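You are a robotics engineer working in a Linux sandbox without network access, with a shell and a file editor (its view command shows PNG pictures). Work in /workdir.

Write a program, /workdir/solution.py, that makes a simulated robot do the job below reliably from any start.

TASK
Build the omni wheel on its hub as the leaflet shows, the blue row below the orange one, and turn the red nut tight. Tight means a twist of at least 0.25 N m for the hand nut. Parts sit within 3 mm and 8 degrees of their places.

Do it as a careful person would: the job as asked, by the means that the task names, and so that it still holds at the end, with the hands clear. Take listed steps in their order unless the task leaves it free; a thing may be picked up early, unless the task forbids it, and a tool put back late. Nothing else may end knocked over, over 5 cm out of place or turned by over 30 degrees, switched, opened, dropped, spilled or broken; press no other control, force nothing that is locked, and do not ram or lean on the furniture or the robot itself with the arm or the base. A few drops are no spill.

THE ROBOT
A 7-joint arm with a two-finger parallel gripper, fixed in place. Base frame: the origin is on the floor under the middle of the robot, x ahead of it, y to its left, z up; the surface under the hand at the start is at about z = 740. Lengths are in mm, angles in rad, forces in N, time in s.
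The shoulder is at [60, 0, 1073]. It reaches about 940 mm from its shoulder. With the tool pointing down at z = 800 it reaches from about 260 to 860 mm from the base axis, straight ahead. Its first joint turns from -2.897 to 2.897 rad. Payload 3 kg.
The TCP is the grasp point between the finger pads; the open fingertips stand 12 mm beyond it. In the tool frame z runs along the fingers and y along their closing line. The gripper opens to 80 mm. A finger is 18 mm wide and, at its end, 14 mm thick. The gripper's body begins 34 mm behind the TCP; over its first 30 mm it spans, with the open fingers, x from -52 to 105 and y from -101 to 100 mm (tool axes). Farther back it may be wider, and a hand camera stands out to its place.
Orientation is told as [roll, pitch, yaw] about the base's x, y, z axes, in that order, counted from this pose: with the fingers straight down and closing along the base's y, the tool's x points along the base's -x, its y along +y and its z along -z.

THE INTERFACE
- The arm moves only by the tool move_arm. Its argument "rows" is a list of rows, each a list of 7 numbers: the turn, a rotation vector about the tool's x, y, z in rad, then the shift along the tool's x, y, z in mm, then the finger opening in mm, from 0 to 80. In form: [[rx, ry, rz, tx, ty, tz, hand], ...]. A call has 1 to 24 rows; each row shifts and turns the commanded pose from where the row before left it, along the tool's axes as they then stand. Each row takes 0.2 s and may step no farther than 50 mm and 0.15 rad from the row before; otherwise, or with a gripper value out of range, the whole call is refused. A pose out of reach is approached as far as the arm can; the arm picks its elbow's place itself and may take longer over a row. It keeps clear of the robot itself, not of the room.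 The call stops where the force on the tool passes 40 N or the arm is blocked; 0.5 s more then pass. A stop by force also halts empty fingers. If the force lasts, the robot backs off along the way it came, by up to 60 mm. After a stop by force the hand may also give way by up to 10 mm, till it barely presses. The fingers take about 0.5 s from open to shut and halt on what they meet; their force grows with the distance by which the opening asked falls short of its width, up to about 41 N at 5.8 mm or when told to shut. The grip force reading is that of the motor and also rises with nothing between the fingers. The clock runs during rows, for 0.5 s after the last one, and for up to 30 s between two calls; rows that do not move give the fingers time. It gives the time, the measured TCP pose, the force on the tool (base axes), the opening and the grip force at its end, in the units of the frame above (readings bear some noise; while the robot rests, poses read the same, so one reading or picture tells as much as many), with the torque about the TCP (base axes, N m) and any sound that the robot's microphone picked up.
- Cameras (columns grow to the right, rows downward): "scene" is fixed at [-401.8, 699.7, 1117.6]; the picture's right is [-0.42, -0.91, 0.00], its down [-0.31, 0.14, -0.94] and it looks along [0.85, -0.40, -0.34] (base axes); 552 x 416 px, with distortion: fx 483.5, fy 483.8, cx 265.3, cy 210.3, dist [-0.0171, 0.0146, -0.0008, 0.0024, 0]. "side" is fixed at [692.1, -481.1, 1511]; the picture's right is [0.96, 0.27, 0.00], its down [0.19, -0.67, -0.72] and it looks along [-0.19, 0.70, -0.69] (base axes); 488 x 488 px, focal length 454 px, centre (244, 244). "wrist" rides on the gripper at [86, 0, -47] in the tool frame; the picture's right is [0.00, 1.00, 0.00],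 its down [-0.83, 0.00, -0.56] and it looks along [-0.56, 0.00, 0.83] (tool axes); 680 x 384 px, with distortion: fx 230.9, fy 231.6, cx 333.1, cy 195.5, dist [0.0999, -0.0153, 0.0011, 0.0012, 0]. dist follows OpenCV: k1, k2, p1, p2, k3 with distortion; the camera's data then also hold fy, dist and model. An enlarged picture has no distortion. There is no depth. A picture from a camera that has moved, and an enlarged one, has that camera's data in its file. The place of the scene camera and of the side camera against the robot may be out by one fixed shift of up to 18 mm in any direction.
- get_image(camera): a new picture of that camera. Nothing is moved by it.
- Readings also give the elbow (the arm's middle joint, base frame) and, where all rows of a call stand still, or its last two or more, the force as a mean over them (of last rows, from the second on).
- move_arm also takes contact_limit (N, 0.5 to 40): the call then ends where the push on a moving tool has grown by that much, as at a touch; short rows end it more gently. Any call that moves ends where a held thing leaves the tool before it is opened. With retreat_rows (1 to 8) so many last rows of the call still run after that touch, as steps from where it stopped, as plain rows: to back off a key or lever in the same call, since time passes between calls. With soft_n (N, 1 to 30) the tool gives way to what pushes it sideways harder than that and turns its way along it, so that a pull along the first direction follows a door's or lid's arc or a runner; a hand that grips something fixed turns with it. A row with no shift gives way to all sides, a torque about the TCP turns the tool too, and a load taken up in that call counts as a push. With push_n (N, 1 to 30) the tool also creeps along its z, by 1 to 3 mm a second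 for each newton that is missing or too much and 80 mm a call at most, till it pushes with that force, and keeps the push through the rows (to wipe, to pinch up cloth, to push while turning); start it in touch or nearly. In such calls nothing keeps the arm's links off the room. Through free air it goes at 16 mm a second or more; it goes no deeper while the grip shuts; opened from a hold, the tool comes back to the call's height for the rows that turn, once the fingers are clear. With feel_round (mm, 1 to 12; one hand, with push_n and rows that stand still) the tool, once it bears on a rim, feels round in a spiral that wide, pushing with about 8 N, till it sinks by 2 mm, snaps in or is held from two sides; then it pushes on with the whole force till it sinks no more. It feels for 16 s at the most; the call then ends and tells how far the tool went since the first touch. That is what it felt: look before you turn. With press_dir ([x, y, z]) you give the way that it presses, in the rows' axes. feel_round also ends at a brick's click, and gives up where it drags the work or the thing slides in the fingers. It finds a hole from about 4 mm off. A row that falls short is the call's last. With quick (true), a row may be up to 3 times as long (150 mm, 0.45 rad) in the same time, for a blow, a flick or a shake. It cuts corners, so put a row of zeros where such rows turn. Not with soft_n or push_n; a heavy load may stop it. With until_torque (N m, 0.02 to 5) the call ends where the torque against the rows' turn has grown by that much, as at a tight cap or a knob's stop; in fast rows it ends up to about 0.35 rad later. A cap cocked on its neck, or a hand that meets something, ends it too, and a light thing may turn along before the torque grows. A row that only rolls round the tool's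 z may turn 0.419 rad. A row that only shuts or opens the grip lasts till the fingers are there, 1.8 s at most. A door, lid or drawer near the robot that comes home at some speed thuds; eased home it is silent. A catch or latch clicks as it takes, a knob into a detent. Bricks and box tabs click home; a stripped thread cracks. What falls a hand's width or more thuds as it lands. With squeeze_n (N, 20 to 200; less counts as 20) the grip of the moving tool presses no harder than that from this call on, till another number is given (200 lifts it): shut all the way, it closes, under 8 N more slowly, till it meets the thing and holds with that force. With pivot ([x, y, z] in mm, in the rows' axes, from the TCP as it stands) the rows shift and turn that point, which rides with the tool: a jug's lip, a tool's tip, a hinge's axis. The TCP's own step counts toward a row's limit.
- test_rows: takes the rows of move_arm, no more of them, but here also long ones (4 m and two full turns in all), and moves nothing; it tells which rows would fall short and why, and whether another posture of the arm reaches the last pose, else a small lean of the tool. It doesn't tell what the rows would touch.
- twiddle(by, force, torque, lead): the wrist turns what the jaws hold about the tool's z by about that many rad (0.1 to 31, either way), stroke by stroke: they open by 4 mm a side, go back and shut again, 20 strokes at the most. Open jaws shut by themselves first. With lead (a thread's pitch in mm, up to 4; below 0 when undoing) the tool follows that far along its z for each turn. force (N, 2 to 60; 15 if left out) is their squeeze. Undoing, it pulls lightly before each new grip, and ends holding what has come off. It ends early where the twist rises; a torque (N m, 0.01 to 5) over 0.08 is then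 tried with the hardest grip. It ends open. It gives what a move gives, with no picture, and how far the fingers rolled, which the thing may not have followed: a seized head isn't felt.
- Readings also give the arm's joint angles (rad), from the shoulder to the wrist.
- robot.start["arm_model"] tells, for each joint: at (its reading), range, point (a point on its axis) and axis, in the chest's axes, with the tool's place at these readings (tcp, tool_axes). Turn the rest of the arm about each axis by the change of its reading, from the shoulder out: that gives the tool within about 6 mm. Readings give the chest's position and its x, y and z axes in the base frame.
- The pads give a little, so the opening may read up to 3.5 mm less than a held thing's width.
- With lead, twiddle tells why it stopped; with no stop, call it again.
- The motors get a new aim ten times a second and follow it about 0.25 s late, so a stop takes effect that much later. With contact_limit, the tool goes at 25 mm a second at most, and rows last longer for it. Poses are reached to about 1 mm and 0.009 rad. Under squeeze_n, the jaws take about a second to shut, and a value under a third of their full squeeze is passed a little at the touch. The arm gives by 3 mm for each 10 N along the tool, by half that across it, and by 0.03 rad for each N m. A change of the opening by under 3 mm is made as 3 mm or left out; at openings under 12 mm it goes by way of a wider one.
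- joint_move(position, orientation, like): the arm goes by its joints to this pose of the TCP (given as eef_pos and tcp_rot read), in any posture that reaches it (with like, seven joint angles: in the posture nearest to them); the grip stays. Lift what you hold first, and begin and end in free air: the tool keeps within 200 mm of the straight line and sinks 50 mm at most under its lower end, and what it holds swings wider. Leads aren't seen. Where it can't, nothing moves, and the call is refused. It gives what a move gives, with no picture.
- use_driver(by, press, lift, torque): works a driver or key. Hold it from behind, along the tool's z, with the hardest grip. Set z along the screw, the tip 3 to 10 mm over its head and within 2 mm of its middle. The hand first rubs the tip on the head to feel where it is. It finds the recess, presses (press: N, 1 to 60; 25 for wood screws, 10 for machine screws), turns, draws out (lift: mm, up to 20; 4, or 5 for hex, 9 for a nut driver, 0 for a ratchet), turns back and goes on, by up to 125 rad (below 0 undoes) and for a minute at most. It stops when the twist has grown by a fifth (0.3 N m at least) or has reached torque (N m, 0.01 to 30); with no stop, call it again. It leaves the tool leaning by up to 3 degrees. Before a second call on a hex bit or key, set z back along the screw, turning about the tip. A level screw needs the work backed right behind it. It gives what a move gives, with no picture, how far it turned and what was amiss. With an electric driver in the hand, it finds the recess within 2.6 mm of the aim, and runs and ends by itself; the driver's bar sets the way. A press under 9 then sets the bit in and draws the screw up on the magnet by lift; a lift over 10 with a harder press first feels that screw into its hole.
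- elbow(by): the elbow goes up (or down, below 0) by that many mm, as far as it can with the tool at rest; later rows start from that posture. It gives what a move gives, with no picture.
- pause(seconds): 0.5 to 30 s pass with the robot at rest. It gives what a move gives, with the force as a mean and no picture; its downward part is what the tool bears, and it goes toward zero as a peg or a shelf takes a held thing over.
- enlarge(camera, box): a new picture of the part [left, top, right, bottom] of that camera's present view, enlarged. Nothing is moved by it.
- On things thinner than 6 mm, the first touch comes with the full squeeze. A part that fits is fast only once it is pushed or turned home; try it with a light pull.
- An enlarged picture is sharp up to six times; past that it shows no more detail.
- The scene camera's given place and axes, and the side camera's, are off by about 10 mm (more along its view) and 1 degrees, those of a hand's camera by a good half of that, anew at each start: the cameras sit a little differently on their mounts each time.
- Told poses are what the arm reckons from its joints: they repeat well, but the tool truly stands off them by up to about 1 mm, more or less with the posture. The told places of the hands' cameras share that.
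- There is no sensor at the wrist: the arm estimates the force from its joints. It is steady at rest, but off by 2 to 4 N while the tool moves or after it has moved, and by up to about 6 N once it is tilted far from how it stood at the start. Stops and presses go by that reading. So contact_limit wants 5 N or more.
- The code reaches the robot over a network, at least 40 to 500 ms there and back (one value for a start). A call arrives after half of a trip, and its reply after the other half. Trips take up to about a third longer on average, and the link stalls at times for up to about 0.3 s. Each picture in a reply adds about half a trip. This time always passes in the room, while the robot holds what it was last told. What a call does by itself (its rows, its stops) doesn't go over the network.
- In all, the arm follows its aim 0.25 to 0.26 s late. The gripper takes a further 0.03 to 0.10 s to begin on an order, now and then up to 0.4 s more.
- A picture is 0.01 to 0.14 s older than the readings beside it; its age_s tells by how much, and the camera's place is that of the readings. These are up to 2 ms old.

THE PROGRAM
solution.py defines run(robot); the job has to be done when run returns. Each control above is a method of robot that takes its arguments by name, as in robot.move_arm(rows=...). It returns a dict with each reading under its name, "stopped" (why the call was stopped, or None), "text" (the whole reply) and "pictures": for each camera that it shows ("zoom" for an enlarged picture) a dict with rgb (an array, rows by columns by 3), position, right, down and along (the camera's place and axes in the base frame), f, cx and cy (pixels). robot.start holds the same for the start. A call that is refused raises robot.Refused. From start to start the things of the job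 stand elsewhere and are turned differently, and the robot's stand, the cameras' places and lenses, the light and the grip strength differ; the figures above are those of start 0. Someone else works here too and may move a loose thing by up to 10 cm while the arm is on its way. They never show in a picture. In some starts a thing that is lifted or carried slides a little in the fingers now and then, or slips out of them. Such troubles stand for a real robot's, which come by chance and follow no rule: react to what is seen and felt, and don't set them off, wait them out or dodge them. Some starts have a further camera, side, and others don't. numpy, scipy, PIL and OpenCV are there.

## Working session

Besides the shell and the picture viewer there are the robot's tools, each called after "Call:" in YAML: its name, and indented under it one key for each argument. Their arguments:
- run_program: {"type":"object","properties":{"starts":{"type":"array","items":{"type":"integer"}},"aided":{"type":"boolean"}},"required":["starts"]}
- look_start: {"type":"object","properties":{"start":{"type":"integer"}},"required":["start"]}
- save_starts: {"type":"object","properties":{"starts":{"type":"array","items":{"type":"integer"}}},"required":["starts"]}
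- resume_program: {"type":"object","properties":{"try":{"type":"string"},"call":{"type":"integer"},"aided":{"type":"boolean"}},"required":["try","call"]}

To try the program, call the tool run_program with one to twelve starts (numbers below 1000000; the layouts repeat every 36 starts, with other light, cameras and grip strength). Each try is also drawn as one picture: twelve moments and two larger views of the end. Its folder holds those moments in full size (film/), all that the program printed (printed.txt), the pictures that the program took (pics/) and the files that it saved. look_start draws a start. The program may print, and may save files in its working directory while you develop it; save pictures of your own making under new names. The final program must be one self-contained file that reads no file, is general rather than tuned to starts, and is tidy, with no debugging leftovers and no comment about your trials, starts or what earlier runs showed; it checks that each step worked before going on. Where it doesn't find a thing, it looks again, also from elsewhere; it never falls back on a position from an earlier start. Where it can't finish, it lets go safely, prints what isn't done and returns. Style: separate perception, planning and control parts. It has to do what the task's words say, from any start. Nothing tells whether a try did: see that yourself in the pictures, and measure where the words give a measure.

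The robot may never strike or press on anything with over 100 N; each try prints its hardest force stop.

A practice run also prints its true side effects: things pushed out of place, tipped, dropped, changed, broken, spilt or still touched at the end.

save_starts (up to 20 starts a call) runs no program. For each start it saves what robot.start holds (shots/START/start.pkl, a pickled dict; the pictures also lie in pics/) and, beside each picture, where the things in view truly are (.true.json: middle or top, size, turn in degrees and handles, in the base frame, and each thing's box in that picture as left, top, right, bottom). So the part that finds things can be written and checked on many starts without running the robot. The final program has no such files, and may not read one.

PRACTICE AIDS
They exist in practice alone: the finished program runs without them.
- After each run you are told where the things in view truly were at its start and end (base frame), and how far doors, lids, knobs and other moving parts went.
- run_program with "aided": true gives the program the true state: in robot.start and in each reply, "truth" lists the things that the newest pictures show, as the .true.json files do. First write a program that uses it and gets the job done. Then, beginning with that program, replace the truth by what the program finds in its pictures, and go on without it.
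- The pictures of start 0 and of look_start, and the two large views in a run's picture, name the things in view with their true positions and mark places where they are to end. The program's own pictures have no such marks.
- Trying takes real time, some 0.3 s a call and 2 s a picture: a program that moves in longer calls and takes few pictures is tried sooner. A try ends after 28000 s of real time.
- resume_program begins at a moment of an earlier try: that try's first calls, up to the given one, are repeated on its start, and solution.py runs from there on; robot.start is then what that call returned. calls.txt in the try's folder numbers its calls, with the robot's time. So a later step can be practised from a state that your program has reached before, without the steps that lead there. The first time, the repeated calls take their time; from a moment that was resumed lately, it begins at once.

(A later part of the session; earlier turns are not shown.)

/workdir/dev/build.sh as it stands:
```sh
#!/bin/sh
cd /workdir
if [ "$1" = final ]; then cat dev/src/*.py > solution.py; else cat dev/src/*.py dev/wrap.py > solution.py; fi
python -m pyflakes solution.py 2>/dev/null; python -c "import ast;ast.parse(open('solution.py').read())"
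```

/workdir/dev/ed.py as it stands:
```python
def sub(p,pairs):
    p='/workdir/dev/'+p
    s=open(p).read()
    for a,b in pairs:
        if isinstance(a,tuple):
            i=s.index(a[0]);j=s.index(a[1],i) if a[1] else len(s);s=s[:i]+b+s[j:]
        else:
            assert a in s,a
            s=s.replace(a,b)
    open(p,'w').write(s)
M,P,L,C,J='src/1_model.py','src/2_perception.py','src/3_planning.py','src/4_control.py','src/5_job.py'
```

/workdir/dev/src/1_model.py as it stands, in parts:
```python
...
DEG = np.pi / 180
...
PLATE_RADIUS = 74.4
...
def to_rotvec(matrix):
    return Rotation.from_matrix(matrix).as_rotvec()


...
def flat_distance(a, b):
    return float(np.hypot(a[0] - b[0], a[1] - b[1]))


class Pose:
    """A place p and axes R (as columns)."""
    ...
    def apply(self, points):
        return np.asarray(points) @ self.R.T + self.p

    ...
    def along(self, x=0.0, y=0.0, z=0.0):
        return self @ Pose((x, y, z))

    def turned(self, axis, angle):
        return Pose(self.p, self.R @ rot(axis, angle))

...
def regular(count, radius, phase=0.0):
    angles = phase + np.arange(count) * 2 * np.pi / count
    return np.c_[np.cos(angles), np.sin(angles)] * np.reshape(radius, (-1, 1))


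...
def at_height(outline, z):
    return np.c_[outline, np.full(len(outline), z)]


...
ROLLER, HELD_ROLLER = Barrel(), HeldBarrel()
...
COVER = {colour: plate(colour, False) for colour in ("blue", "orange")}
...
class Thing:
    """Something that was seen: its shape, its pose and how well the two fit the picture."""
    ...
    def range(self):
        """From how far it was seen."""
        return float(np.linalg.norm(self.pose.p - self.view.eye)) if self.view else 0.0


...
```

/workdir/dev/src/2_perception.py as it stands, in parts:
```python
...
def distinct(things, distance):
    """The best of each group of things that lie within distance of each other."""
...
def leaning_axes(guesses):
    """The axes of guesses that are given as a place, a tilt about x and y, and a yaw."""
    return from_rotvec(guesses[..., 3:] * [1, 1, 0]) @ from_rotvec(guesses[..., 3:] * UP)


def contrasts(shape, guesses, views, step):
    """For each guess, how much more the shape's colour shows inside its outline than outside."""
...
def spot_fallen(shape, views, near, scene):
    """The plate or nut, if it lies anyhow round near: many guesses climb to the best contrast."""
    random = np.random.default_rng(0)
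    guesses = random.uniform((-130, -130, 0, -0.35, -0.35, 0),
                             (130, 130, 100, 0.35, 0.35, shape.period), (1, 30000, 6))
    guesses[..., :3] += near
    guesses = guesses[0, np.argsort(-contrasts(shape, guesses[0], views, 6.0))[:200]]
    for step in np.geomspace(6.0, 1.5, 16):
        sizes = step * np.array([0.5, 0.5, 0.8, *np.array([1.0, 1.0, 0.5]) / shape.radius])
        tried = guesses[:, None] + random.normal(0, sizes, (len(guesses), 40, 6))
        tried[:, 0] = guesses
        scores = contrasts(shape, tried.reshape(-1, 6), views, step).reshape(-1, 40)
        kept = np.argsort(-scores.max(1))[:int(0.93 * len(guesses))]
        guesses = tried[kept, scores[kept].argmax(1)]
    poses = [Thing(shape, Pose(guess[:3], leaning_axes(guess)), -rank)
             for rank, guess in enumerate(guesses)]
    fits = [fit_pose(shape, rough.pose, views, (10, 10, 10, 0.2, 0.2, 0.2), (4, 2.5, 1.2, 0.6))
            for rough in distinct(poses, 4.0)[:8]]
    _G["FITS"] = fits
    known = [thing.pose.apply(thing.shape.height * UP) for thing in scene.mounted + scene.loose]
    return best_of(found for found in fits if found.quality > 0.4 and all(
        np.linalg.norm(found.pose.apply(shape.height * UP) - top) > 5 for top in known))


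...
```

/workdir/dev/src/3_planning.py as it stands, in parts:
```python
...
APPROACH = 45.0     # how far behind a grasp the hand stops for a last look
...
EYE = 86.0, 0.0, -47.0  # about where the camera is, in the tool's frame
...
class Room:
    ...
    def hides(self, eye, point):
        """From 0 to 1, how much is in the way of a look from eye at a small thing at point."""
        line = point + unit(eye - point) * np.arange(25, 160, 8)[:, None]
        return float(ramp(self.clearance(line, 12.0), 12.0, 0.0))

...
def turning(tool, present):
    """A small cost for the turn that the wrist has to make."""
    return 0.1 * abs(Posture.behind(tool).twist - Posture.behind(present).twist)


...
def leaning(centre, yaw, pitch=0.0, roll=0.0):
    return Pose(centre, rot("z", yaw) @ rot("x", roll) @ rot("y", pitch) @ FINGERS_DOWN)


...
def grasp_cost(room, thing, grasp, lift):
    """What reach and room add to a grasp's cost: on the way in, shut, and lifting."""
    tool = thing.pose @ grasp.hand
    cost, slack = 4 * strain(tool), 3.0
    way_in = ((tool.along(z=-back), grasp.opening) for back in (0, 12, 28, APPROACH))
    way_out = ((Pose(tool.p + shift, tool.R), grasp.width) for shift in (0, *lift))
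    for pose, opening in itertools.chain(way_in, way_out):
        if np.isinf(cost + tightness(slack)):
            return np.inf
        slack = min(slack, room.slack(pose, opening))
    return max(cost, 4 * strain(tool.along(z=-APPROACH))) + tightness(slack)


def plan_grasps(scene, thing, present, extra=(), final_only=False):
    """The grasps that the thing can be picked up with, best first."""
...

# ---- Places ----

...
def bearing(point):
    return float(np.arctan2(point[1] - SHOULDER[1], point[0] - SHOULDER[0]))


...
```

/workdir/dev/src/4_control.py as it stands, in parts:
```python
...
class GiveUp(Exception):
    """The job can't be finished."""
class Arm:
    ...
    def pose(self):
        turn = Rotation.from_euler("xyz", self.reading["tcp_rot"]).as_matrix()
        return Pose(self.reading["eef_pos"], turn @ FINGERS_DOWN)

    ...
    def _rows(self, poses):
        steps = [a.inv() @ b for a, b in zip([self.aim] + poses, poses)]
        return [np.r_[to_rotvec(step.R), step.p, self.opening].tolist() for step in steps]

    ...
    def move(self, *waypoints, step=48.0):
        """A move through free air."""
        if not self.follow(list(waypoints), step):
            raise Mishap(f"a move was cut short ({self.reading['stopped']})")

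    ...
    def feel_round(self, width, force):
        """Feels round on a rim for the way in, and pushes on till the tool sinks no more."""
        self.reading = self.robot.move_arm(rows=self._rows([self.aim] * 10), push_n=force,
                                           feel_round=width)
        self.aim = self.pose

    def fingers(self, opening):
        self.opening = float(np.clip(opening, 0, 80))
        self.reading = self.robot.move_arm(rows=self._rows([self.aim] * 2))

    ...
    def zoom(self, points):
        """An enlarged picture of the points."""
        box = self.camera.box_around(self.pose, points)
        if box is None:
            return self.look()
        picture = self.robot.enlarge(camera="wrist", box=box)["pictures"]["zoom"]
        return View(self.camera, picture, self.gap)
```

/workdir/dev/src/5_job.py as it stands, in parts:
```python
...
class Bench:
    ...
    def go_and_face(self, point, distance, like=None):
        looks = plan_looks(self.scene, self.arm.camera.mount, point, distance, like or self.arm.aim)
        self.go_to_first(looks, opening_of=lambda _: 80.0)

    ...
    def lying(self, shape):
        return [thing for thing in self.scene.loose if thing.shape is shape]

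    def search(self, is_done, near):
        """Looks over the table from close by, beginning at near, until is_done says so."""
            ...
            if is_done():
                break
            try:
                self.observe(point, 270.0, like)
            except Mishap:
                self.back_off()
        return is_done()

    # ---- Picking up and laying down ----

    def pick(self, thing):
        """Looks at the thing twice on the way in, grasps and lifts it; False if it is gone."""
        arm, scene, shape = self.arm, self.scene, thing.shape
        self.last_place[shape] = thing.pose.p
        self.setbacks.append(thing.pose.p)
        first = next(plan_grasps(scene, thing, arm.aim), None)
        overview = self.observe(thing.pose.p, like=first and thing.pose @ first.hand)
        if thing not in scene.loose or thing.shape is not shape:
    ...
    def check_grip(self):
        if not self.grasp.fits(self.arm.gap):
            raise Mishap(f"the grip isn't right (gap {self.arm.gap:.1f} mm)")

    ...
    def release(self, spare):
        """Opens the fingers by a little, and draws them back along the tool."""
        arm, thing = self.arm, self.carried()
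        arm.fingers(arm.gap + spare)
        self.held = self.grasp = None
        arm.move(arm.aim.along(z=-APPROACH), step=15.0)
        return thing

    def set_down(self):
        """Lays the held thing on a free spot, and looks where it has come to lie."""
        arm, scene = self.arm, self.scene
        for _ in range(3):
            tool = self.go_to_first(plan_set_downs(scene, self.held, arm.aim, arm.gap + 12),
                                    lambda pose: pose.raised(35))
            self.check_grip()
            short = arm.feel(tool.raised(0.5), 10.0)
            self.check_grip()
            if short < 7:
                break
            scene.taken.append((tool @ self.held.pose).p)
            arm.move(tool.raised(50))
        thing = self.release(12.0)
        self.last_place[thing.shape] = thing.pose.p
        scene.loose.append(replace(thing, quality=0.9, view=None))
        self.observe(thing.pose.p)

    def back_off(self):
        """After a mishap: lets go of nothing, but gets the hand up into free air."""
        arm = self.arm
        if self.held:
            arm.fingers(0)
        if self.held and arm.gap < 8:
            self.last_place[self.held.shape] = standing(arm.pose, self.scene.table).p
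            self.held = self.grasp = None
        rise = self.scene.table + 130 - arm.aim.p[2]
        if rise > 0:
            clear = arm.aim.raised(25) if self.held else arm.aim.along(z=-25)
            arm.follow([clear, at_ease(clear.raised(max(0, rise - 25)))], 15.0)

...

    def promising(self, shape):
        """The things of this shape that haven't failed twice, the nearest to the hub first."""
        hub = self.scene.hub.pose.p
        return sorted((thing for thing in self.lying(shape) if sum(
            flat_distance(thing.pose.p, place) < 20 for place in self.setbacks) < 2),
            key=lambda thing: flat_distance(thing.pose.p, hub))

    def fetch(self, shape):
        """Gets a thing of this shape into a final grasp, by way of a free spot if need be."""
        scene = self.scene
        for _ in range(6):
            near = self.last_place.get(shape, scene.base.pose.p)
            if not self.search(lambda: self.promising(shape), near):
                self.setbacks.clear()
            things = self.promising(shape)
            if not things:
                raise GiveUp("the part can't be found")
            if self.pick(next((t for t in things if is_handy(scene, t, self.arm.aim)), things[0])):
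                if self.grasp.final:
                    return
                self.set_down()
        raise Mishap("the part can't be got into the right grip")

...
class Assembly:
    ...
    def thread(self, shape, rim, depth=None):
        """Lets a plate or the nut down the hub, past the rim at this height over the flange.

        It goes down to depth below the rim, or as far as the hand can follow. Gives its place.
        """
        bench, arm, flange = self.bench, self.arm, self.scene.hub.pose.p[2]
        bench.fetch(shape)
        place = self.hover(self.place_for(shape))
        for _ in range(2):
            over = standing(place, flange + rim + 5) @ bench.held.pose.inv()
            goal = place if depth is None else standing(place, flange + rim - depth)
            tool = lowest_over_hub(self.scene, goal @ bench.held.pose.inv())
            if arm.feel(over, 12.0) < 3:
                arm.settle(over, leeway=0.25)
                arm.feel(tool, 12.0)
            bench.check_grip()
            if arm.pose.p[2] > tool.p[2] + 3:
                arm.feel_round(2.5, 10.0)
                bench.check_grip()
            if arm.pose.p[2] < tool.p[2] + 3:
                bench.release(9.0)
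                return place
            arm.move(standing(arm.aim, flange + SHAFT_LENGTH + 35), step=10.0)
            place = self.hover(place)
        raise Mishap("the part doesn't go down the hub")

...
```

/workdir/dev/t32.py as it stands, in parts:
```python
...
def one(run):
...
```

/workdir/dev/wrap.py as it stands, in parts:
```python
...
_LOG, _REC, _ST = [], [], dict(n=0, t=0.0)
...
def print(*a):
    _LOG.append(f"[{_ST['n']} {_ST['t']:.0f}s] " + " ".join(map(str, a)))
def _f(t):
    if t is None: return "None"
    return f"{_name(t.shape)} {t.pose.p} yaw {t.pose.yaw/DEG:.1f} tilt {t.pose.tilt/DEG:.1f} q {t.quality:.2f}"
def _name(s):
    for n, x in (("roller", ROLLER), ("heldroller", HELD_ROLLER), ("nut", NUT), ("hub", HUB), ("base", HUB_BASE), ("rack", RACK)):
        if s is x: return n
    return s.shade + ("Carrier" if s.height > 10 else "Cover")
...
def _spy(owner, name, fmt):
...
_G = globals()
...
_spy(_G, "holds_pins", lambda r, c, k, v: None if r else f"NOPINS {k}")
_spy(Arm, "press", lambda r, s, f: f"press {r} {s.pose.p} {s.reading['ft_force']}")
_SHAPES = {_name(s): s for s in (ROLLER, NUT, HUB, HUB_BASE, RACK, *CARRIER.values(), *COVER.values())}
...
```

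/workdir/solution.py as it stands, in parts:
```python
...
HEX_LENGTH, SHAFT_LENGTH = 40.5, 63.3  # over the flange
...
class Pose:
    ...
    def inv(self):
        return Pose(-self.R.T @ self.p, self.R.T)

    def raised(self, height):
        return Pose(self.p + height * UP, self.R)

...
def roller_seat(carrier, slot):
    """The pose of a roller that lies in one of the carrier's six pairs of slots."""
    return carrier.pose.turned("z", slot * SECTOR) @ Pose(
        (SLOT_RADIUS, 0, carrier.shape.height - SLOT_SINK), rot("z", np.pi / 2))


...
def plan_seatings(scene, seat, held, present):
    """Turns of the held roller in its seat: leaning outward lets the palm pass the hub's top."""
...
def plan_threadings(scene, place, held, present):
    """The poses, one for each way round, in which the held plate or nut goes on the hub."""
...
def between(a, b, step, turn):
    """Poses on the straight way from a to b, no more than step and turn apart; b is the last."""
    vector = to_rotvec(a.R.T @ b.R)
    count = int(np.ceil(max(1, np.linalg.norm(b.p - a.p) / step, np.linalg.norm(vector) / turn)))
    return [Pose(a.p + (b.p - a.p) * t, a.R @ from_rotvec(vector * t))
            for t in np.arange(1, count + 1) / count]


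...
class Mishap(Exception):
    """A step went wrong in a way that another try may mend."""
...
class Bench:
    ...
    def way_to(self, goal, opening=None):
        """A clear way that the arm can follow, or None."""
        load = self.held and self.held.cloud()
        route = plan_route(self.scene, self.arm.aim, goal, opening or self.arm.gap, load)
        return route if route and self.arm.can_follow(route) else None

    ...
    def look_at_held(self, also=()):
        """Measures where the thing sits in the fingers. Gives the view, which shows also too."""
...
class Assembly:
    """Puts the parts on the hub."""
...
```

```bash
cd /workdir && python - <<'E'
import sys;sys.path.insert(0,'dev')
from ed import *
sub(P,[('''    guesses = random.uniform((-130, -130, 0, -0.35, -0.35, 0),
                             (130, 130, 100, 0.35, 0.35, shape.period), (1, 30000, 6))
    guesses[..., :3] += near
    guesses = guesses[0, np.argsort(-contrasts(shape, guesses[0], views, 6.0))[:200]]
''','''    spans = np.array([130, 130, 50, 0.35, 0.35, shape.period / 2])
    guesses = [*near[:2], scene.table + 50, 0, 0, 0] + random.uniform(-spans, spans, (30000, 6))
    guesses = guesses[np.argsort(-contrasts(shape, guesses, views, 6.0))[:200]]
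'''),
('''    poses = [Thing(shape, Pose(guess[:3], leaning_axes(guess)), -rank)
             for rank, guess in enumerate(guesses)]
''','''    best = [Thing(shape, Pose(guess[:3], leaning_axes(guess)), score)
            for guess, score in zip(guesses, scores[kept].max(1))]
'''),("distinct(poses, 4.0)","distinct(best, 4.0)"),('''    _G["FITS"] = fits\n''','')])
sub(L,[('''        tool = thing.pose @ grasp.hand
        hidden = room.hides(tool.along(z=-APPROACH).apply(EYE), thing.pose.p)
        return grasp_cost(room, thing, grasp, lift) + turning(tool, present) + 4 * hidden
''','''        tool, cost = thing.pose @ grasp.hand, grasp_cost(room, thing, grasp, lift)
        if np.isinf(cost):
            return cost
        hidden = room.hides(tool.along(z=-APPROACH).apply(EYE), thing.pose.p)
        return cost + turning(tool, present) + 4 * hidden
'''),
('''# ---- Places ----''','''def plan_next(scene, things, present):
    """The first that is handy, or that can still be got out before the wheel grows over it."""
    def is_due(thing):
        covered = flat_distance(thing.pose.p, scene.hub.pose.p) < PLATE_RADIUS + 45
        return any(plan_grasps(scene, thing, present, final_only=not covered))

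    return next(filter(is_due, things), things[0])


# ---- Places ----''')])
sub(C,[('''    def fingers(self, opening):''','''    def wriggle(self, turn, force):
        """Turns to and fro about the tool's z while it pushes with this force."""
        poses = [self.aim.turned("z", way * turn) for way in (0, 0, 1, 1, 1, -1, -1, -1, 0, 0)]
        self.reading = self.robot.move_arm(rows=self._rows(poses), push_n=force)
        self.aim = self.pose

    def fingers(self, opening):''')])
sub(J,[('''    # ---- Picking up and laying down ----
''','''    def seek_fallen(self, shape, near):
        """Looks from two sides for a plate or the nut that may have fallen onto something."""
        if shape is ROLLER or self.lying(shape):
            return
        middle, views = np.array([*near[:2], self.scene.table + 40]), []
        for turn, pitch in ((1.2, 0.0), (0.0, 0.42)):
            self.go_and_face(middle, 280.0, leaning(middle, bearing(middle) + turn, pitch))
            views.append(self.arm.zoom(middle + at_height(regular(8, 130 + shape.radius), 0.0)))
        self.scene.loose += filter(None, [spot_fallen(shape, views, near, self.scene)])

    def promising(self, shape):
        """The things of this shape that haven't failed twice, the nearest to the hub first."""
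        hub = self.scene.hub.pose.p
        return sorted((thing for thing in self.lying(shape) if sum(
            flat_distance(thing.pose.p, place) < 20 for place in self.setbacks) < 2),
            key=lambda thing: flat_distance(thing.pose.p, hub))

    def find(self, shape):
        """The promising things of this shape. If none is known, looks for one."""
        near = self.last_place.get(shape, self.scene.base.pose.p)
        self.seek_fallen(shape, near)
        if not self.search(lambda: self.promising(shape), near):
            self.setbacks.clear()
            self.seek_fallen(shape, self.scene.hub.pose.p)
        if not self.lying(shape):
            raise GiveUp("the part can't be found")
        return self.promising(shape)

    # ---- Picking up and laying down ----
'''),
(('''    def promising(self, shape):
        """The things of this shape that haven't failed twice, the nearest to the hub first."""
        hub = self.scene.hub.pose.p
        return sorted((thing for thing in self.lying(shape) if sum(
            flat_distance(thing.pose.p, place) < 20 for place in self.setbacks) < 2),
            key=lambda thing: flat_distance(thing.pose.p, hub))

    def fetch''','''                if self.grasp.final:'''),'''    def fetch(self, shape):
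        """Gets a thing of this shape into a final grasp, by way of a free spot if need be."""
        for _ in range(6):
            if self.pick(plan_next(self.scene, self.find(shape), self.arm.aim)):
'''),
('''        self.held = self.grasp = None
        arm.move(arm.aim.along(z=-APPROACH), step=15.0)''','''        self.held = self.grasp = None
        self.last_place[thing.shape] = thing.pose.p
        arm.move(arm.aim.along(z=-APPROACH), step=15.0)'''),
('''        thing = self.release(12.0)
        self.last_place[thing.shape] = thing.pose.p
''','''        thing = self.release(12.0)
'''),
("rise = self.scene.table + 130 - arm.aim.p[2]","rise = self.scene.table + 160 - arm.aim.p[2]"),
('''            if arm.pose.p[2] > tool.p[2] + 3:
                arm.feel_round(2.5, 10.0)
                bench.check_grip()
''','''            if shape in COVER.values() and arm.pose.p[2] > tool.p[2] + 1.3:
                arm.wriggle(2.5 * DEG, 10.0)    # off the end of a roller
            if arm.pose.p[2] > tool.p[2] + 3:
                arm.feel_round(2.5, 10.0)
            bench.check_grip()
''')])
sub('wrap.py',[('''_spy(Arm, "press",''','''_spy(_G, "spot_fallen", lambda r, *a: f"FALLEN {_f(r)}")
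_spy(Arm, "wriggle", lambda r, s, *k: f"WRIGGLE {s.pose.p} yaw {s.pose.yaw/DEG:.1f} {s.reading['ft_force']}")
_spy(Arm, "press",''')])
E
sh dev/build.sh; cat dev/resume.py; sed -n '/^def plan_search/,/^def between/p' dev/src/3_planning.py | tail -5; python dev/resume.py runs/029_start328 4
```

```text
# resume.py RUNDIR STEP : builds solution.py to go on from that step; prints the call number
import sys,pickle,base64,glob,os
c=pickle.load(open(sys.argv[1]+'/check.pkl','rb'));n=[k for k,d in c.items() if d['step']==int(sys.argv[2])][0]
src=''.join(open(f).read() for f in sorted(glob.glob('/workdir/dev/src/*.py')))+open('/workdir/dev/wrap.py').read()
src+=f"\nimport base64\nRESUME=_pk.loads(base64.b64decode({base64.b64encode(pickle.dumps(c[n]))!r}))\n"
if len(sys.argv)>3: src+=open(sys.argv[3]).read()
open('/workdir/solution.py','w').write(src);print('call',n)
    looks.sort(key=lambda look: flat_distance(look[0], near))
    return [(near, leaning(near, bearing(near), 0.3))] + looks


def between(a, b, step, turn):
call 278
```

```bash
cd /workdir && cat > dev/xone.py <<'E'

_old_steps = _steps
_steps = lambda a: _old_steps(a)[:RESUME["step"] + 1]
E
python dev/resume.py runs/029_start328 4 dev/xone.py
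```

```text
call 278
```

Call:
resume_program:
  try: "029_start328"
  call: 278

```text
start 328: the program ran to its end; ended at 1202 s after 3179 calls; force stops 0; side effects: none; picture: runs/034_start328/film.png
truly, at the start (base frame, mm): slotted carrier middle [165.0, 424.0, 747.0], turned 149.0 degrees; wheel roller middle [363.0, 285.0, 751.0], turned 89.0 degrees; wheel roller middle [422.0, 140.0, 751.0], turned 165.0 degrees; wheel roller middle [772.0, 261.0, 751.0], turned 27.0 degrees; wheel roller middle [678.0, 100.0, 751.0], turned 9.0 degrees; wheel roller middle [555.0, -3.0, 751.0], turned 115.0 degrees; wheel roller middle [832.0, 169.0, 751.0], turned -56.0 degrees; plain cover middle [31.0, 638.0, 744.0], turned -35.0 degrees; slotted carrier middle [304.0, 580.0, 747.0], turned -65.0 degrees; wheel roller middle [484.0, 85.0, 751.0], turned -21.0 degrees; wheel roller middle [523.0, 427.0, 751.0], turned 158.0 degrees; wheel roller middle [599.0, 348.0, 751.0], turned 109.0 degrees; wheel roller middle [292.0, 245.0, 751.0], turned -76.0 degrees; wheel roller middle [474.0, 497.0, 751.0], turned -126.0 degrees; wheel roller middle [697.0, 281.0, 751.0], turned -143.0 degrees; plain cover middle [164.0, 810.0, 744.0], turned -45.0 degrees
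truly, at the end (base frame, mm): slotted carrier middle [400.0, 413.0, 781.0], turned 136.0 degrees; wheel roller middle [353.0, 458.0, 785.0], turned 46.0 degrees; wheel roller middle [447.0, 368.0, 785.0], turned 46.0 degrees; wheel roller middle [772.0, 261.0, 751.0], turned 27.0 degrees; wheel roller middle [678.0, 100.0, 751.0], turned 9.0 degrees; wheel roller middle [555.0, -3.0, 751.0], turned 115.0 degrees; wheel roller middle [832.0, 169.0, 751.0], turned -56.0 degrees; plain cover middle [31.0, 638.0, 744.0], turned -35.0 degrees; slotted carrier middle [304.0, 580.0, 747.0], turned -65.0 degrees; wheel roller middle [484.0, 85.0, 751.0], turned -21.0 degrees; wheel roller middle [416.0, 477.0, 785.0], turned 166.0 degrees; wheel roller middle [384.0, 350.0, 785.0], turned 165.0 degrees; wheel roller middle [338.0, 395.0, 785.0], turned -74.0 degrees; wheel roller middle [463.0, 430.0, 785.0], turned 106.0 degrees; wheel roller middle [697.0, 281.0, 751.0], turned -143.0 degrees; plain cover middle [164.0, 810.0, 744.0], turned -45.0 degrees
0 936s] Trying again: there is no clear way.
[515 1146s] Trying again: there is no clear way.
[520 1153s] Trying again: there is no clear way.
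[525 1161s] Trying again: there is no clear way.
[530 1169s] Trying again: there is no clear way.
[535 1177s] Trying again: there is no clear way.
[540 1184s] Trying again: there is no clear way.
[545 1192s] Trying again: there is no clear way.
[550 1200s] Trying again: there is no clear way.
[550 1200s] Stopped at the blue cover: it went wrong too often.
```

```bash
cd /workdir && head -30 runs/034_start328/log.txt | cut -c1-230; sed -n 276,290p runs/034_start328/calls.txt
```

```text
[0 0s] calib 0 resumed [0 0 740.6] err [ 0.6 -4.7 10.6] [3.4 0.1 0.1] colour [193. 188. 159.]
[0 0s] STEP 4 the blue cover cpu 1
[0 0s] REFUSED test_rows 80.1 is not a number from 0 to 80
[0 0s] REFUSED test_rows 80.1 is not a number from 0 to 80
[0 0s] REFUSED test_rows 80.1 is not a number from 0 to 80
[0 0s] REFUSED test_rows 80.1 is not a number from 0 to 80
[0 0s] REFUSED test_rows 80.1 is not a number from 0 to 80
[0 0s] REFUSED test_rows 80.1 is not a number from 0 to 80
[0 0s] REFUSED test_rows 80.1 is not a number from 0 to 80
[0 0s] REFUSED test_rows 80.1 is not a number from 0 to 80
[0 0s] REFUSED test_rows 80.1 is not a number from 0 to 80
[0 0s] REFUSED test_rows 80.1 is not a number from 0 to 80
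[0 0s] REFUSED test_rows 80.1 is not a number from 0 to 80
[0 0s] REFUSED test_rows 80.1 is not a number from 0 to 80
[5 356s] UNWIND [0.935, -0.298, -0.021, 2.299, -0.009, 1.141, -0.262]
[5 356s] REFUSED test_rows 80.1 is not a number from 0 to 80
[5 356s] REFUSED test_rows 80.1 is not a number from 0 to 80
[5 356s] REFUSED test_rows 80.1 is not a number from 0 to 80
[5 356s] REFUSED test_rows 80.1 is not a number from 0 to 80
[5 356s] REFUSED test_rows 80.1 is not a number from 0 to 80
[5 356s] REFUSED test_rows 80.1 is not a number from 0 to 80
[5 356s] REFUSED test_rows 80.1 is not a number from 0 to 80
[5 356s] REFUSED test_rows 80.1 is not a number from 0 to 80
[5 356s] REFUSED test_rows 80.1 is not a number from 0 to 80
[5 356s] REFUSED test_rows 80.1 is not a number from 0 to 80
[5 356s] REFUSED test_rows 80.1 is not a number from 0 to 80
[5 356s] REFUSED test_rows 80.1 is not a number from 0 to 80
[5 356s] Trying again: there is no clear way.
[5 356s] REFUSED test_rows 80.1 is not a number from 0 to 80
[5 356s] REFUSED test_rows 80.1 is not a number from 0 to 80
276 345.9 s test_rows
277 348.4 s move_arm
278 348.5 s enlarge
279 348.7 s get_image
280 351.7 s joint_move
281 352.8 s joint_move
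282 353.9 s joint_move
283 355.0 s joint_move
284 356.1 s joint_move
285 360.3 s joint_move
286 361.2 s joint_move
287 362.0 s joint_move
288 362.9 s joint_move
289 363.7 s joint_move
290 367.9 s joint_move
```

```bash
cd /workdir && python - <<'E'
import sys;sys.path.insert(0,'dev')
from ed import *
sub(C,[('''        return [np.r_[to_rotvec(step.R), step.p, self.opening].tolist() for step in steps]''','''        opening = np.clip(self.opening, 0, 80)
        return [np.r_[to_rotvec(step.R), step.p, opening].tolist() for step in steps]'''),
("self.opening = float(np.clip(opening, 0, 80))","self.opening = opening")])
E
python dev/resume.py runs/029_start328 4 dev/xone.py
```

```text
call 278
```

Call:
resume_program:
  try: "029_start328"
  call: 278

```text
start 328: the program ran to its end; ended at 413 s after 55 calls; force stops 0; side effects: none; picture: runs/035_start328/film.png
truly, at the start (base frame, mm): slotted carrier middle [165.0, 424.0, 747.0], turned 149.0 degrees; wheel roller middle [363.0, 285.0, 751.0], turned 89.0 degrees; wheel roller middle [422.0, 140.0, 751.0], turned 165.0 degrees; wheel roller middle [772.0, 261.0, 751.0], turned 27.0 degrees; wheel roller middle [678.0, 100.0, 751.0], turned 9.0 degrees; wheel roller middle [555.0, -3.0, 751.0], turned 115.0 degrees; wheel roller middle [832.0, 169.0, 751.0], turned -56.0 degrees; plain cover middle [31.0, 638.0, 744.0], turned -35.0 degrees; slotted carrier middle [304.0, 580.0, 747.0], turned -65.0 degrees; wheel roller middle [484.0, 85.0, 751.0], turned -21.0 degrees; wheel roller middle [523.0, 427.0, 751.0], turned 158.0 degrees; wheel roller middle [599.0, 348.0, 751.0], turned 109.0 degrees; wheel roller middle [292.0, 245.0, 751.0], turned -76.0 degrees; wheel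 roller middle [474.0, 497.0, 751.0], turned -126.0 degrees; wheel roller middle [697.0, 281.0, 751.0], turned -143.0 degrees; plain cover middle [164.0, 810.0, 744.0], turned -45.0 degrees
truly, at the end (base frame, mm): slotted carrier middle [400.0, 414.0, 781.0], turned 136.0 degrees; wheel roller middle [353.0, 459.0, 785.0], turned 46.0 degrees; wheel roller middle [447.0, 369.0, 785.0], turned 45.0 degrees; wheel roller middle [772.0, 261.0, 751.0], turned 27.0 degrees; wheel roller middle [678.0, 100.0, 751.0], turned 9.0 degrees; wheel roller middle [555.0, -3.0, 751.0], turned 115.0 degrees; wheel roller middle [832.0, 169.0, 751.0], turned -56.0 degrees; plain cover middle [400.0, 414.0, 792.0], turned -104.0 degrees; slotted carrier middle [304.0, 580.0, 747.0], turned -65.0 degrees; wheel roller middle [484.0, 85.0, 751.0], turned -21.0 degrees; wheel roller middle [416.0, 477.0, 785.0], turned 166.0 degrees; wheel roller middle [384.0, 351.0, 785.0], turned 165.0 degrees; wheel roller middle [337.0, 396.0, 785.0], turned -74.0 degrees; wheel roller middle [463.0, 431.0, 785.0], turned 106.0 degrees; wheel roller middle [697.0, 281.0, 751.0], turned -143.0 degrees; plain cover middle [164.0, 810.0, 744.0], turned -45.0 degrees
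[10 361s] Trying again: a move was cut short (stopped in row 4: the held thing left the tool; the commanded pose is now the measured one).
[54 412s] The wheel is built and its nut is tight.
```

```bash
cd /workdir && cut -c1-200 runs/035_start328/log.txt | head -40
```

```text
[0 0s] calib 0 resumed [0 0 740.6] err [ 0.6 -4.7 10.6] [3.4 0.1 0.1] colour [193. 188. 159.]
[0 0s] STEP 4 the blue cover cpu 1
[6 354s]  measured blueCover [ 30.9 637.7 740.2] yaw 24.7 tilt 0.1 q 0.89
[8 358s]   feel short 0.9 [ 30.5 638.6 754.7] [0.0, -0.2, 3.9]
[10 361s]   stop: stopped in row 4: the held thing left the tool; the commanded pose is now the measured one [30.6, 638.1, 799.9] [-0.8, -0.3, 1.6] 0.0
[10 361s] Trying again: a move was cut short (stopped in row 4: the held thing left the tool; the commanded pose is now the measured one).
[21 371s]  measured blueCover [ 31.7 637.3 740.1] yaw 24.7 tilt 0.1 q 0.79
[23 374s]   feel short 1.0 [ 30.8 637.7 754.7] [0.3, -0.1, 2.6]
[25 377s]  picked final=True gap 57.1 open 74 tilt 0 hand [ 0.   0.  14.5] yaw -90
[26 377s]   held [ 0.1 -0.3 14.1] moved [-0.5 -0.3 -0.3] turn [-0.1  0.   0.1] q 0.73
[29 382s]   held [ 0.1 -0.3 14.1] moved [-0.  -0.1 -0. ] turn [-0.1  0.  -0.2] q 0.69
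[31 385s]   feel short 0.6 [399.7 414.  833.6] [-1.3, -1.5, 1.8]
[35 390s]   feel short 2.6 [399.2 414.1 807.7] [-0.7, 0.0, 9.4]
[36 392s] WRIGGLE [399.6 414.5 807.6] yaw -134.7 [-1.3, -3.9, 10.6]
[38 396s]  released blueCover [399.8 414.1 793.5] yaw -44.5 tilt 0.2 q 0.00
[44 401s] ONHUB blueCover [399.6 414.1 793. ] yaw -44.8 tilt 0.7 q 0.94 dz 4.9 dyaw -0.5
[47 407s]   stop: stopped in row 13: the force on the tool changed by as much as was asked; the commanded po [399.9, 413.3, 809.3] [-1.4, -0.7, 3.7] 35.0
[47 407s]   feel short 1.7 [399.9 413.3 809.3] [-1.4, -0.7, 3.7]
[54 412s] ONHUB blueCover [400. 414. 788.] yaw -44.4 tilt 0.2 q 0.92 dz -0.1 dyaw -0.2
[54 412s] The wheel is built and its nut is tight.
[54 412s] cpu 4
```

```bash
cd /workdir && python - <<'E'
import sys;sys.path.insert(0,'dev')
from ed import *
sub(C,[(("    def wriggle(","    def fingers("),"")])
sub(J,[('''            if shape in COVER.values() and arm.pose.p[2] > tool.p[2] + 1.3:
                arm.wriggle(2.5 * DEG, 10.0)    # off the end of a roller
            if arm.pose.p[2] > tool.p[2] + 3:
                arm.feel_round(2.5, 10.0)
            bench.check_grip()
''','''            if arm.pose.p[2] > tool.p[2] + 3:
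                arm.feel_round(2.5, 10.0)
                bench.check_grip()
''')])
sub('wrap.py',[(('_spy(Arm, "wriggle"','_spy(Arm, "press"'),'')])
E
cat > dev/xdrop2.py <<'E'

import random as _rnd
_DROPS = {}
def _let_fall(a, goal, radii):
    b, arm, sc = a.bench, a.arm, a.scene
    route = b.way_to(goal)
    if not route: return
    poses = [p for x, y in zip([arm.aim] + route, route) for p in between(x, y, 20.0, 0.06)]
    r = _rnd.uniform(*radii)
    k = next((i for i, p in enumerate(poses) if flat_distance(p.p, sc.hub.pose.p) < r), len(poses) - 1)
    name, gap = _name(b.held.shape), arm.gap
    arm.move(*poses[:k + 1]); arm.fingers(min(80, gap + 12))
    print("DROP", name, f"r {flat_distance(arm.pose.p, sc.hub.pose.p):.0f}", arm.pose.p)
    arm.move(arm.aim.raised(20)); arm.fingers(0)
    raise Mishap("dropped for a test")
_hover = Assembly.hover
def _hover2(a, place):
    _rnd.seed(int(a.scene.hub.pose.p[0] * 10) + _ST["n"])
    b = a.bench; name = _name(b.held.shape)
    if _DROPS.get(name, 0) < PLATE_DROPS:
        _DROPS[name] = _DROPS.get(name, 0) + 1
        b.look_at_held()
        rise = a.scene.hub.pose.p[2] + SHAFT_LENGTH + 6 - place.p[2]
        pose = next(plan_threadings(a.scene, place, b.held, a.arm.aim))
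        _let_fall(a, (pose @ b.held.pose.inv()).raised(rise + 14), (5, 110))
    return _hover(a, place)
Assembly.hover = _hover2
_lower = Assembly.lower_roller
def _lower2(a, slot, shift):
    key = (len(a.plates), slot)
    if slot in ROLLER_DROPS and key not in _DROPS:
        _DROPS[key] = 1; b = a.bench
        _rnd.seed(int(a.scene.hub.pose.p[0] * 10) + _ST["n"])
        seat = roller_seat(a.plates[-1], slot)
        turn = next(plan_seatings(a.scene, seat, b.held, a.arm.aim))
        _let_fall(a, (seat @ turn @ b.held.pose.inv()).raised(25), (75, 115))
    return _lower(a, slot, shift)
Assembly.lower_roller = _lower2
PLATE_DROPS, ROLLER_DROPS = 1, (4,)
E
sh dev/build.sh; cat dev/xdrop2.py >> solution.py
```

```text
(no output)
```

Call:
run_program:
  starts: [336,337,338,339,340,341]

```text
start 336: the program ran to its end; ended at 1145 s after 871 calls; force stops 0; side effects: none; picture: runs/036_start336/film.png
truly, at the start (base frame, mm): slotted carrier middle [284.0, 439.0, 747.0], turned -47.0 degrees; wheel roller middle [396.0, 327.0, 751.0], turned -60.0 degrees; wheel roller middle [871.0, 151.0, 751.0], turned 14.0 degrees; wheel roller middle [534.0, 220.0, 755.0], turned -141.0 degrees; wheel roller middle [753.0, 296.0, 751.0], turned -101.0 degrees; wheel roller middle [862.0, 56.0, 751.0], turned -100.0 degrees; wheel roller middle [522.0, 305.0, 751.0], turned -140.0 degrees; plain cover middle [160.0, 647.0, 744.0], turned -59.0 degrees; slotted carrier middle [400.0, 572.0, 747.0], turned -129.0 degrees; wheel roller middle [441.0, 153.0, 751.0], turned 100.0 degrees; wheel roller middle [825.0, 203.0, 751.0], turned -110.0 degrees; wheel roller middle [584.0, 31.0, 751.0], turned -173.0 degrees; wheel roller middle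 [626.0, 423.0, 751.0], turned 33.0 degrees; wheel roller middle [396.0, 212.0, 751.0], turned -142.0 degrees; wheel roller middle [454.0, 251.0, 751.0], turned 33.0 degrees; plain cover middle [275.0, 803.0, 744.0], turned -139.0 degrees
truly, at the end (base frame, mm): slotted carrier middle [470.0, 414.0, 781.0], turned -45.0 degrees; wheel roller middle [487.0, 476.0, 785.0], turned 165.0 degrees; wheel roller middle [407.0, 432.0, 808.0], turned -106.0 degrees; wheel roller middle [485.0, 351.0, 808.0], turned -166.0 degrees; wheel roller middle [516.0, 369.0, 785.0], turned -135.0 degrees; wheel roller middle [422.0, 369.0, 808.0], turned -46.0 degrees; wheel roller middle [454.0, 477.0, 808.0], turned -166.0 degrees; plain cover middle [470.0, 414.0, 792.0], turned -105.0 degrees; slotted carrier middle [470.0, 414.0, 804.0], turned -166.0 degrees; wheel roller middle [453.0, 351.0, 785.0], turned 166.0 degrees; wheel roller middle [517.0, 458.0, 808.0], turned -46.0 degrees; wheel roller middle [532.0, 396.0, 808.0], turned -106.0 degrees; wheel roller middle [533.0, 431.0, 785.0], turned 105.0 degrees; wheel roller middle [407.0, 398.0, 785.0], turned 105.0 degrees; wheel roller middle [424.0, 460.0, 785.0], turned 45.0 degrees; plain cover middle [470.0, 414.0, 815.0], turned -106.0 degrees
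[124 207s] Trying again: dropped for a test.
[265 373s] Trying again: dropped for a test.
[361 498s] Trying again: dropped for a test.
[422 571s] Trying again: dropped for a test.
[577 760s] Trying again: dropped for a test.
[691 898s] Trying again: dropped for a test.
[744 968s] Trying again: dropped for a test.
[871 1144s] Stopped at the red nut: the part can't be found.

start 337: the program ran to its end; ended at 776 s after 478 calls; force stops 0; side effects: none; picture: runs/036_start337/film.png
truly, at the start (base frame, mm): slotted carrier middle [177.0, 431.0, 747.0], turned 86.0 degrees; wheel roller middle [277.0, 318.0, 751.0], turned -131.0 degrees; wheel roller middle [359.0, 310.0, 751.0], turned 106.0 degrees; wheel roller middle [562.0, 155.0, 755.0], turned 80.0 degrees; wheel roller middle [572.0, 374.0, 751.0], turned -50.0 degrees; wheel roller middle [542.0, 14.0, 751.0], turned -94.0 degrees; wheel roller middle [579.0, 437.0, 751.0], turned 123.0 degrees; plain cover middle [67.0, 664.0, 744.0], turned 145.0 degrees; slotted carrier middle [351.0, 571.0, 747.0], turned -63.0 degrees; wheel roller middle [388.0, 181.0, 751.0], turned -164.0 degrees; wheel roller middle [454.0, 130.0, 751.0], turned 153.0 degrees; wheel roller middle [787.0, 173.0, 751.0], turned -169.0 degrees; wheel roller middle [487.0, 56.0, 751.0], turned 34.0 degrees; wheel roller middle [795.0, 46.0, 751.0], turned 128.0 degrees; wheel roller middle [428.0, 257.0, 751.0], turned 48.0 degrees; plain cover middle [251.0, 752.0, 744.0], turned -52.0 degrees
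truly, at the end (base frame, mm): slotted carrier middle [435.0, 378.0, 781.0], turned 75.0 degrees; wheel roller middle [389.0, 424.0, 785.0], turned -135.0 degrees; wheel roller middle [481.0, 332.0, 785.0], turned 45.0 degrees; wheel roller middle [562.0, 155.0, 755.0], turned 80.0 degrees; wheel roller middle [451.0, 441.0, 785.0], turned -15.0 degrees; wheel roller middle [542.0, 14.0, 751.0], turned -94.0 degrees; wheel roller middle [696.0, 48.0, 751.0], turned 91.0 degrees; plain cover middle [351.0, 443.0, 778.0], turned 84.0 degrees; slotted carrier middle [349.0, 574.0, 747.0], turned -66.0 degrees; wheel roller middle [373.0, 361.0, 785.0], turned 105.0 degrees; wheel roller middle [418.0, 316.0, 785.0], turned 165.0 degrees; wheel roller middle [787.0, 173.0, 751.0], turned -169.0 degrees; wheel roller middle [487.0, 56.0, 751.0], turned 34.0 degrees; wheel roller middle [795.0, 46.0, 751.0], turned 128.0 degrees; wheel roller middle [497.0, 396.0, 785.0], turned 105.0 degrees; plain cover middle [251.0, 752.0, 744.0], turned -52.0 degrees
[115 224s] Trying again: dropped for a test.
[269 432s] Trying again: dropped for a test.
[368 583s] Trying again: dropped for a test.
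[478 775s] Stopped at the blue cover: the part can't be found.

start 338: the program ran to its end; ended at 1134 s after 698 calls; force stops 0; side effects: none; picture: runs/036_start338/film.png
truly, at the start (base frame, mm): slotted carrier middle [165.0, 449.0, 747.0], turned 122.0 degrees; wheel roller middle [771.0, 176.0, 751.0], turned 57.0 degrees; wheel roller middle [389.0, 269.0, 751.0], turned 89.0 degrees; wheel roller middle [342.0, 161.0, 751.0], turned 135.0 degrees; wheel roller middle [449.0, 469.0, 751.0], turned 84.0 degrees; wheel roller middle [291.0, 291.0, 751.0], turned -164.0 degrees; wheel roller middle [419.0, 71.0, 751.0], turned -138.0 degrees; plain cover middle [-6.0, 586.0, 744.0], turned -89.0 degrees; slotted carrier middle [323.0, 565.0, 747.0], turned -42.0 degrees; wheel roller middle [450.0, 28.0, 751.0], turned -108.0 degrees; wheel roller middle [766.0, 257.0, 751.0], turned -6.0 degrees; wheel roller middle [505.0, 374.0, 751.0], turned -110.0 degrees; wheel roller middle [718.0, 221.0, 751.0], turned 128.0 degrees; wheel roller middle [587.0, 343.0, 751.0], turned -99.0 degrees; wheel roller middle [658.0, 301.0, 751.0], turned -85.0 degrees; plain cover middle [122.0, 747.0, 744.0], turned 127.0 degrees
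truly, at the end (base frame, mm): slotted carrier middle [364.0, 378.0, 781.0], turned 74.0 degrees; wheel roller middle [427.0, 360.0, 808.0], turned 75.0 degrees; wheel roller middle [427.0, 394.0, 785.0], turned 104.0 degrees; wheel roller middle [346.0, 316.0, 785.0], turned 164.0 degrees; wheel roller middle [319.0, 424.0, 785.0], turned 44.0 degrees; wheel roller middle [383.0, 440.0, 785.0], turned 164.0 degrees; wheel roller middle [349.0, 441.0, 808.0], turned -166.0 degrees; plain cover middle [364.0, 378.0, 792.0], turned -166.0 degrees; slotted carrier middle [364.0, 378.0, 804.0], turned -45.0 degrees; wheel roller middle [302.0, 396.0, 808.0], turned -106.0 degrees; wheel roller middle [381.0, 316.0, 808.0], turned -165.0 degrees; wheel roller middle [302.0, 363.0, 785.0], turned -76.0 degrees; wheel roller middle [319.0, 333.0, 808.0], turned -45.0 degrees; wheel roller middle [409.0, 332.0, 785.0], turned -136.0 degrees; wheel roller middle [411.0, 424.0, 808.0], turned -45.0 degrees; plain cover middle [364.0, 378.0, 815.0], turned 75.0 degrees
 again: a move was cut short (stopped in row 4: the held thing left the tool; the commanded pose is now the measured one).
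[520 777s] Trying again: dropped for a test.
[595 883s] Trying again: a move was cut short (stopped in row 7: the held thing left the tool; the commanded pose is now the measured one).
[642 944s] Trying again: a move was cut short (stopped in row 3: the held thing left the tool; the commanded pose is now the measured one).
[697 1132s] The wheel is built and its nut is tight.

start 339: the program ran to its end; ended at 1191 s after 953 calls; force stops 0; side effects: none; picture: runs/036_start339/film.png
truly, at the start (base frame, mm): slotted carrier middle [353.0, 250.0, 747.0], turned 136.0 degrees; wheel roller middle [464.0, 100.0, 751.0], turned 22.0 degrees; wheel roller middle [862.0, -67.0, 751.0], turned -61.0 degrees; wheel roller middle [436.0, 166.0, 751.0], turned 11.0 degrees; wheel roller middle [509.0, 51.0, 751.0], turned 102.0 degrees; wheel roller middle [716.0, 182.0, 755.0], turned 29.0 degrees; wheel roller middle [806.0, 182.0, 751.0], turned 146.0 degrees; plain cover middle [120.0, 524.0, 744.0], turned 15.0 degrees; slotted carrier middle [432.0, 499.0, 747.0], turned 147.0 degrees; wheel roller middle [563.0, 428.0, 751.0], turned 150.0 degrees; wheel roller middle [591.0, 347.0, 751.0], turned 97.0 degrees; wheel roller middle [759.0, 0.0, 751.0], turned 72.0 degrees; wheel roller middle [540.0, 197.0, 751.0], turned -142.0 degrees; wheel roller middle [715.0, 322.0, 751.0], turned -105.0 degrees; wheel roller middle [852.0, 106.0, 751.0], turned -40.0 degrees; plain cover middle [375.0, 760.0, 744.0], turned -23.0 degrees
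truly, at the end (base frame, mm): slotted carrier middle [506.0, 308.0, 781.0], turned 134.0 degrees; wheel roller middle [443.0, 292.0, 785.0], turned 103.0 degrees; wheel roller middle [459.0, 263.0, 808.0], turned -47.0 degrees; wheel roller middle [569.0, 323.0, 785.0], turned 104.0 degrees; wheel roller middle [551.0, 261.0, 785.0], turned -136.0 degrees; wheel roller middle [521.0, 244.0, 808.0], turned 13.0 degrees; wheel roller middle [568.0, 289.0, 808.0], turned -107.0 degrees; plain cover middle [506.0, 308.0, 792.0], turned -46.0 degrees; slotted carrier middle [506.0, 308.0, 804.0], turned 133.0 degrees; wheel roller middle [525.0, 370.0, 785.0], turned 164.0 degrees; wheel roller middle [487.0, 246.0, 785.0], turned 164.0 degrees; wheel roller middle [491.0, 370.0, 808.0], turned -167.0 degrees; wheel roller middle [553.0, 352.0, 808.0], turned -47.0 degrees; wheel roller middle [462.0, 354.0, 785.0], turned -136.0 degrees; wheel roller middle [444.0, 326.0, 808.0], turned -107.0 degrees; plain cover middle [506.0, 308.0, 815.0], turned -47.0 degrees
[117 183s] Trying again: dropped for a test.
[270 333s] Trying again: dropped for a test.
[366 442s] Trying again: dropped for a test.
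[420 495s] Trying again: the plate is caught on the hub.
[497 579s] Trying again: dropped for a test.
[653 741s] Trying again: dropped for a test.
[795 900s] Trying again: dropped for a test.
[876 994s] Trying again: dropped for a test.
[952 1190s] The wheel is built and its nut is tight.

start 340: the program ran to its end; ended at 1428 s after 964 calls; force stops 0; side effects: none; picture: runs/036_start340/film.png
truly, at the start (base frame, mm): slotted carrier middle [339.0, 136.0, 747.0], turned -154.0 degrees; wheel roller middle [491.0, -441.0, 751.0], turned 119.0 degrees; wheel roller middle [535.0, -553.0, 751.0], turned 88.0 degrees; wheel roller middle [336.0, -440.0, 751.0], turned 1.0 degrees; wheel roller middle [668.0, -309.0, 751.0], turned -147.0 degrees; wheel roller middle [287.0, -15.0, 751.0], turned -30.0 degrees; wheel roller middle [403.0, -467.0, 751.0], turned 89.0 degrees; plain cover middle [336.0, 397.0, 744.0], turned 159.0 degrees; slotted carrier middle [553.0, 150.0, 747.0], turned -103.0 degrees; wheel roller middle [302.0, -320.0, 751.0], turned 69.0 degrees; wheel roller middle [305.0, -225.0, 751.0], turned -105.0 degrees; wheel roller middle [358.0, -46.0, 751.0], turned -180.0 degrees; wheel roller middle [425.0, -138.0, 751.0], turned 4.0 degrees; wheel roller middle [351.0, -124.0, 751.0], turned 49.0 degrees; wheel roller middle [605.0, -121.0, 751.0], turned -66.0 degrees; plain cover middle [537.0, 367.0, 744.0], turned -89.0 degrees
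truly, at the end (base frame, mm): slotted carrier middle [475.0, -40.0, 781.0], turned -151.0 degrees; wheel roller middle [491.0, -441.0, 751.0], turned 119.0 degrees; wheel roller middle [535.0, -553.0, 751.0], turned 88.0 degrees; wheel roller middle [336.0, -440.0, 751.0], turned 1.0 degrees; wheel roller middle [668.0, -309.0, 751.0], turned -147.0 degrees; wheel roller middle [419.0, -71.0, 785.0], turned -60.0 degrees; wheel roller middle [403.0, -467.0, 751.0], turned 89.0 degrees; plain cover middle [475.0, -40.0, 795.0], turned -30.0 degrees; slotted carrier middle [554.0, 151.0, 747.0], turned -103.0 degrees; wheel roller middle [302.0, -320.0, 751.0], turned 69.0 degrees; wheel roller middle [475.0, -102.0, 788.0], turned 5.0 degrees; wheel roller middle [476.0, 25.0, 785.0], turned 179.0 degrees; wheel roller middle [531.0, -72.0, 785.0], turned 59.0 degrees; wheel roller middle [531.0, -8.0, 785.0], turned 120.0 degrees; wheel roller middle [420.0, -7.0, 785.0], turned 59.0 degrees; plain cover middle [537.0, 367.0, 744.0], turned -89.0 degrees
rying again: dropped for a test.
[535 805s] Trying again: the plate is caught on the hub.
[606 916s] Trying again: the plate is caught on the hub.
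[678 1019s] Trying again: the plate is caught on the hub.
[754 1132s] Trying again: the plate is caught on the hub.
[824 1230s] Trying again: the plate is caught on the hub.
[892 1326s] Trying again: the plate is caught on the hub.
[961 1425s] Trying again: the plate is caught on the hub.
[964 1428s] Stopped at the blue cover: it went wrong too often.

start 341: the program ran to its end; ended at 368 s after 252 calls; force stops 0; side effects: none; picture: runs/036_start341/film.png
truly, at the start (base frame, mm): slotted carrier middle [168.0, 436.0, 747.0], turned 116.0 degrees; wheel roller middle [369.0, 176.0, 751.0], turned -88.0 degrees; wheel roller middle [520.0, 292.0, 755.0], turned -118.0 degrees; wheel roller middle [327.0, 368.0, 751.0], turned 167.0 degrees; wheel roller middle [444.0, 505.0, 751.0], turned -93.0 degrees; wheel roller middle [720.0, 320.0, 751.0], turned 135.0 degrees; wheel roller middle [582.0, 1.0, 751.0], turned 67.0 degrees; plain cover middle [52.0, 643.0, 744.0], turned 130.0 degrees; slotted carrier middle [283.0, 596.0, 747.0], turned -49.0 degrees; wheel roller middle [427.0, 111.0, 751.0], turned 173.0 degrees; wheel roller middle [662.0, 378.0, 751.0], turned -106.0 degrees; wheel roller middle [389.0, 296.0, 751.0], turned -165.0 degrees; wheel roller middle [836.0, 99.0, 751.0], turned 173.0 degrees; wheel roller middle [295.0, 267.0, 751.0], turned -142.0 degrees; wheel roller middle [484.0, 358.0, 751.0], turned -117.0 degrees; plain cover middle [184.0, 793.0, 744.0], turned 71.0 degrees
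truly, at the end (base frame, mm): slotted carrier middle [371.0, 423.0, 815.0], turned 58.0 degrees; wheel roller middle [369.0, 176.0, 751.0], turned -88.0 degrees; wheel roller middle [382.0, 257.0, 751.0], turned 46.0 degrees; wheel roller middle [541.0, 437.0, 751.0], turned -180.0 degrees; wheel roller middle [444.0, 505.0, 751.0], turned -93.0 degrees; wheel roller middle [720.0, 320.0, 751.0], turned 135.0 degrees; wheel roller middle [582.0, 1.0, 751.0], turned 67.0 degrees; plain cover middle [52.0, 643.0, 744.0], turned 130.0 degrees; slotted carrier middle [283.0, 596.0, 747.0], turned -49.0 degrees; wheel roller middle [427.0, 111.0, 751.0], turned 173.0 degrees; wheel roller middle [662.0, 378.0, 751.0], turned -106.0 degrees; wheel roller middle [262.0, 338.0, 751.0], turned 45.0 degrees; wheel roller middle [836.0, 99.0, 751.0], turned 173.0 degrees; wheel roller middle [295.0, 267.0, 751.0], turned -142.0 degrees; wheel roller middle [682.0, 96.0, 751.0], turned -135.0 degrees; plain cover middle [184.0, 793.0, 744.0], turned 71.0 degrees
[148 227s] Trying again: dropped for a test.
[252 368s] Stopped at the blue carrier: the part can't be found.
```

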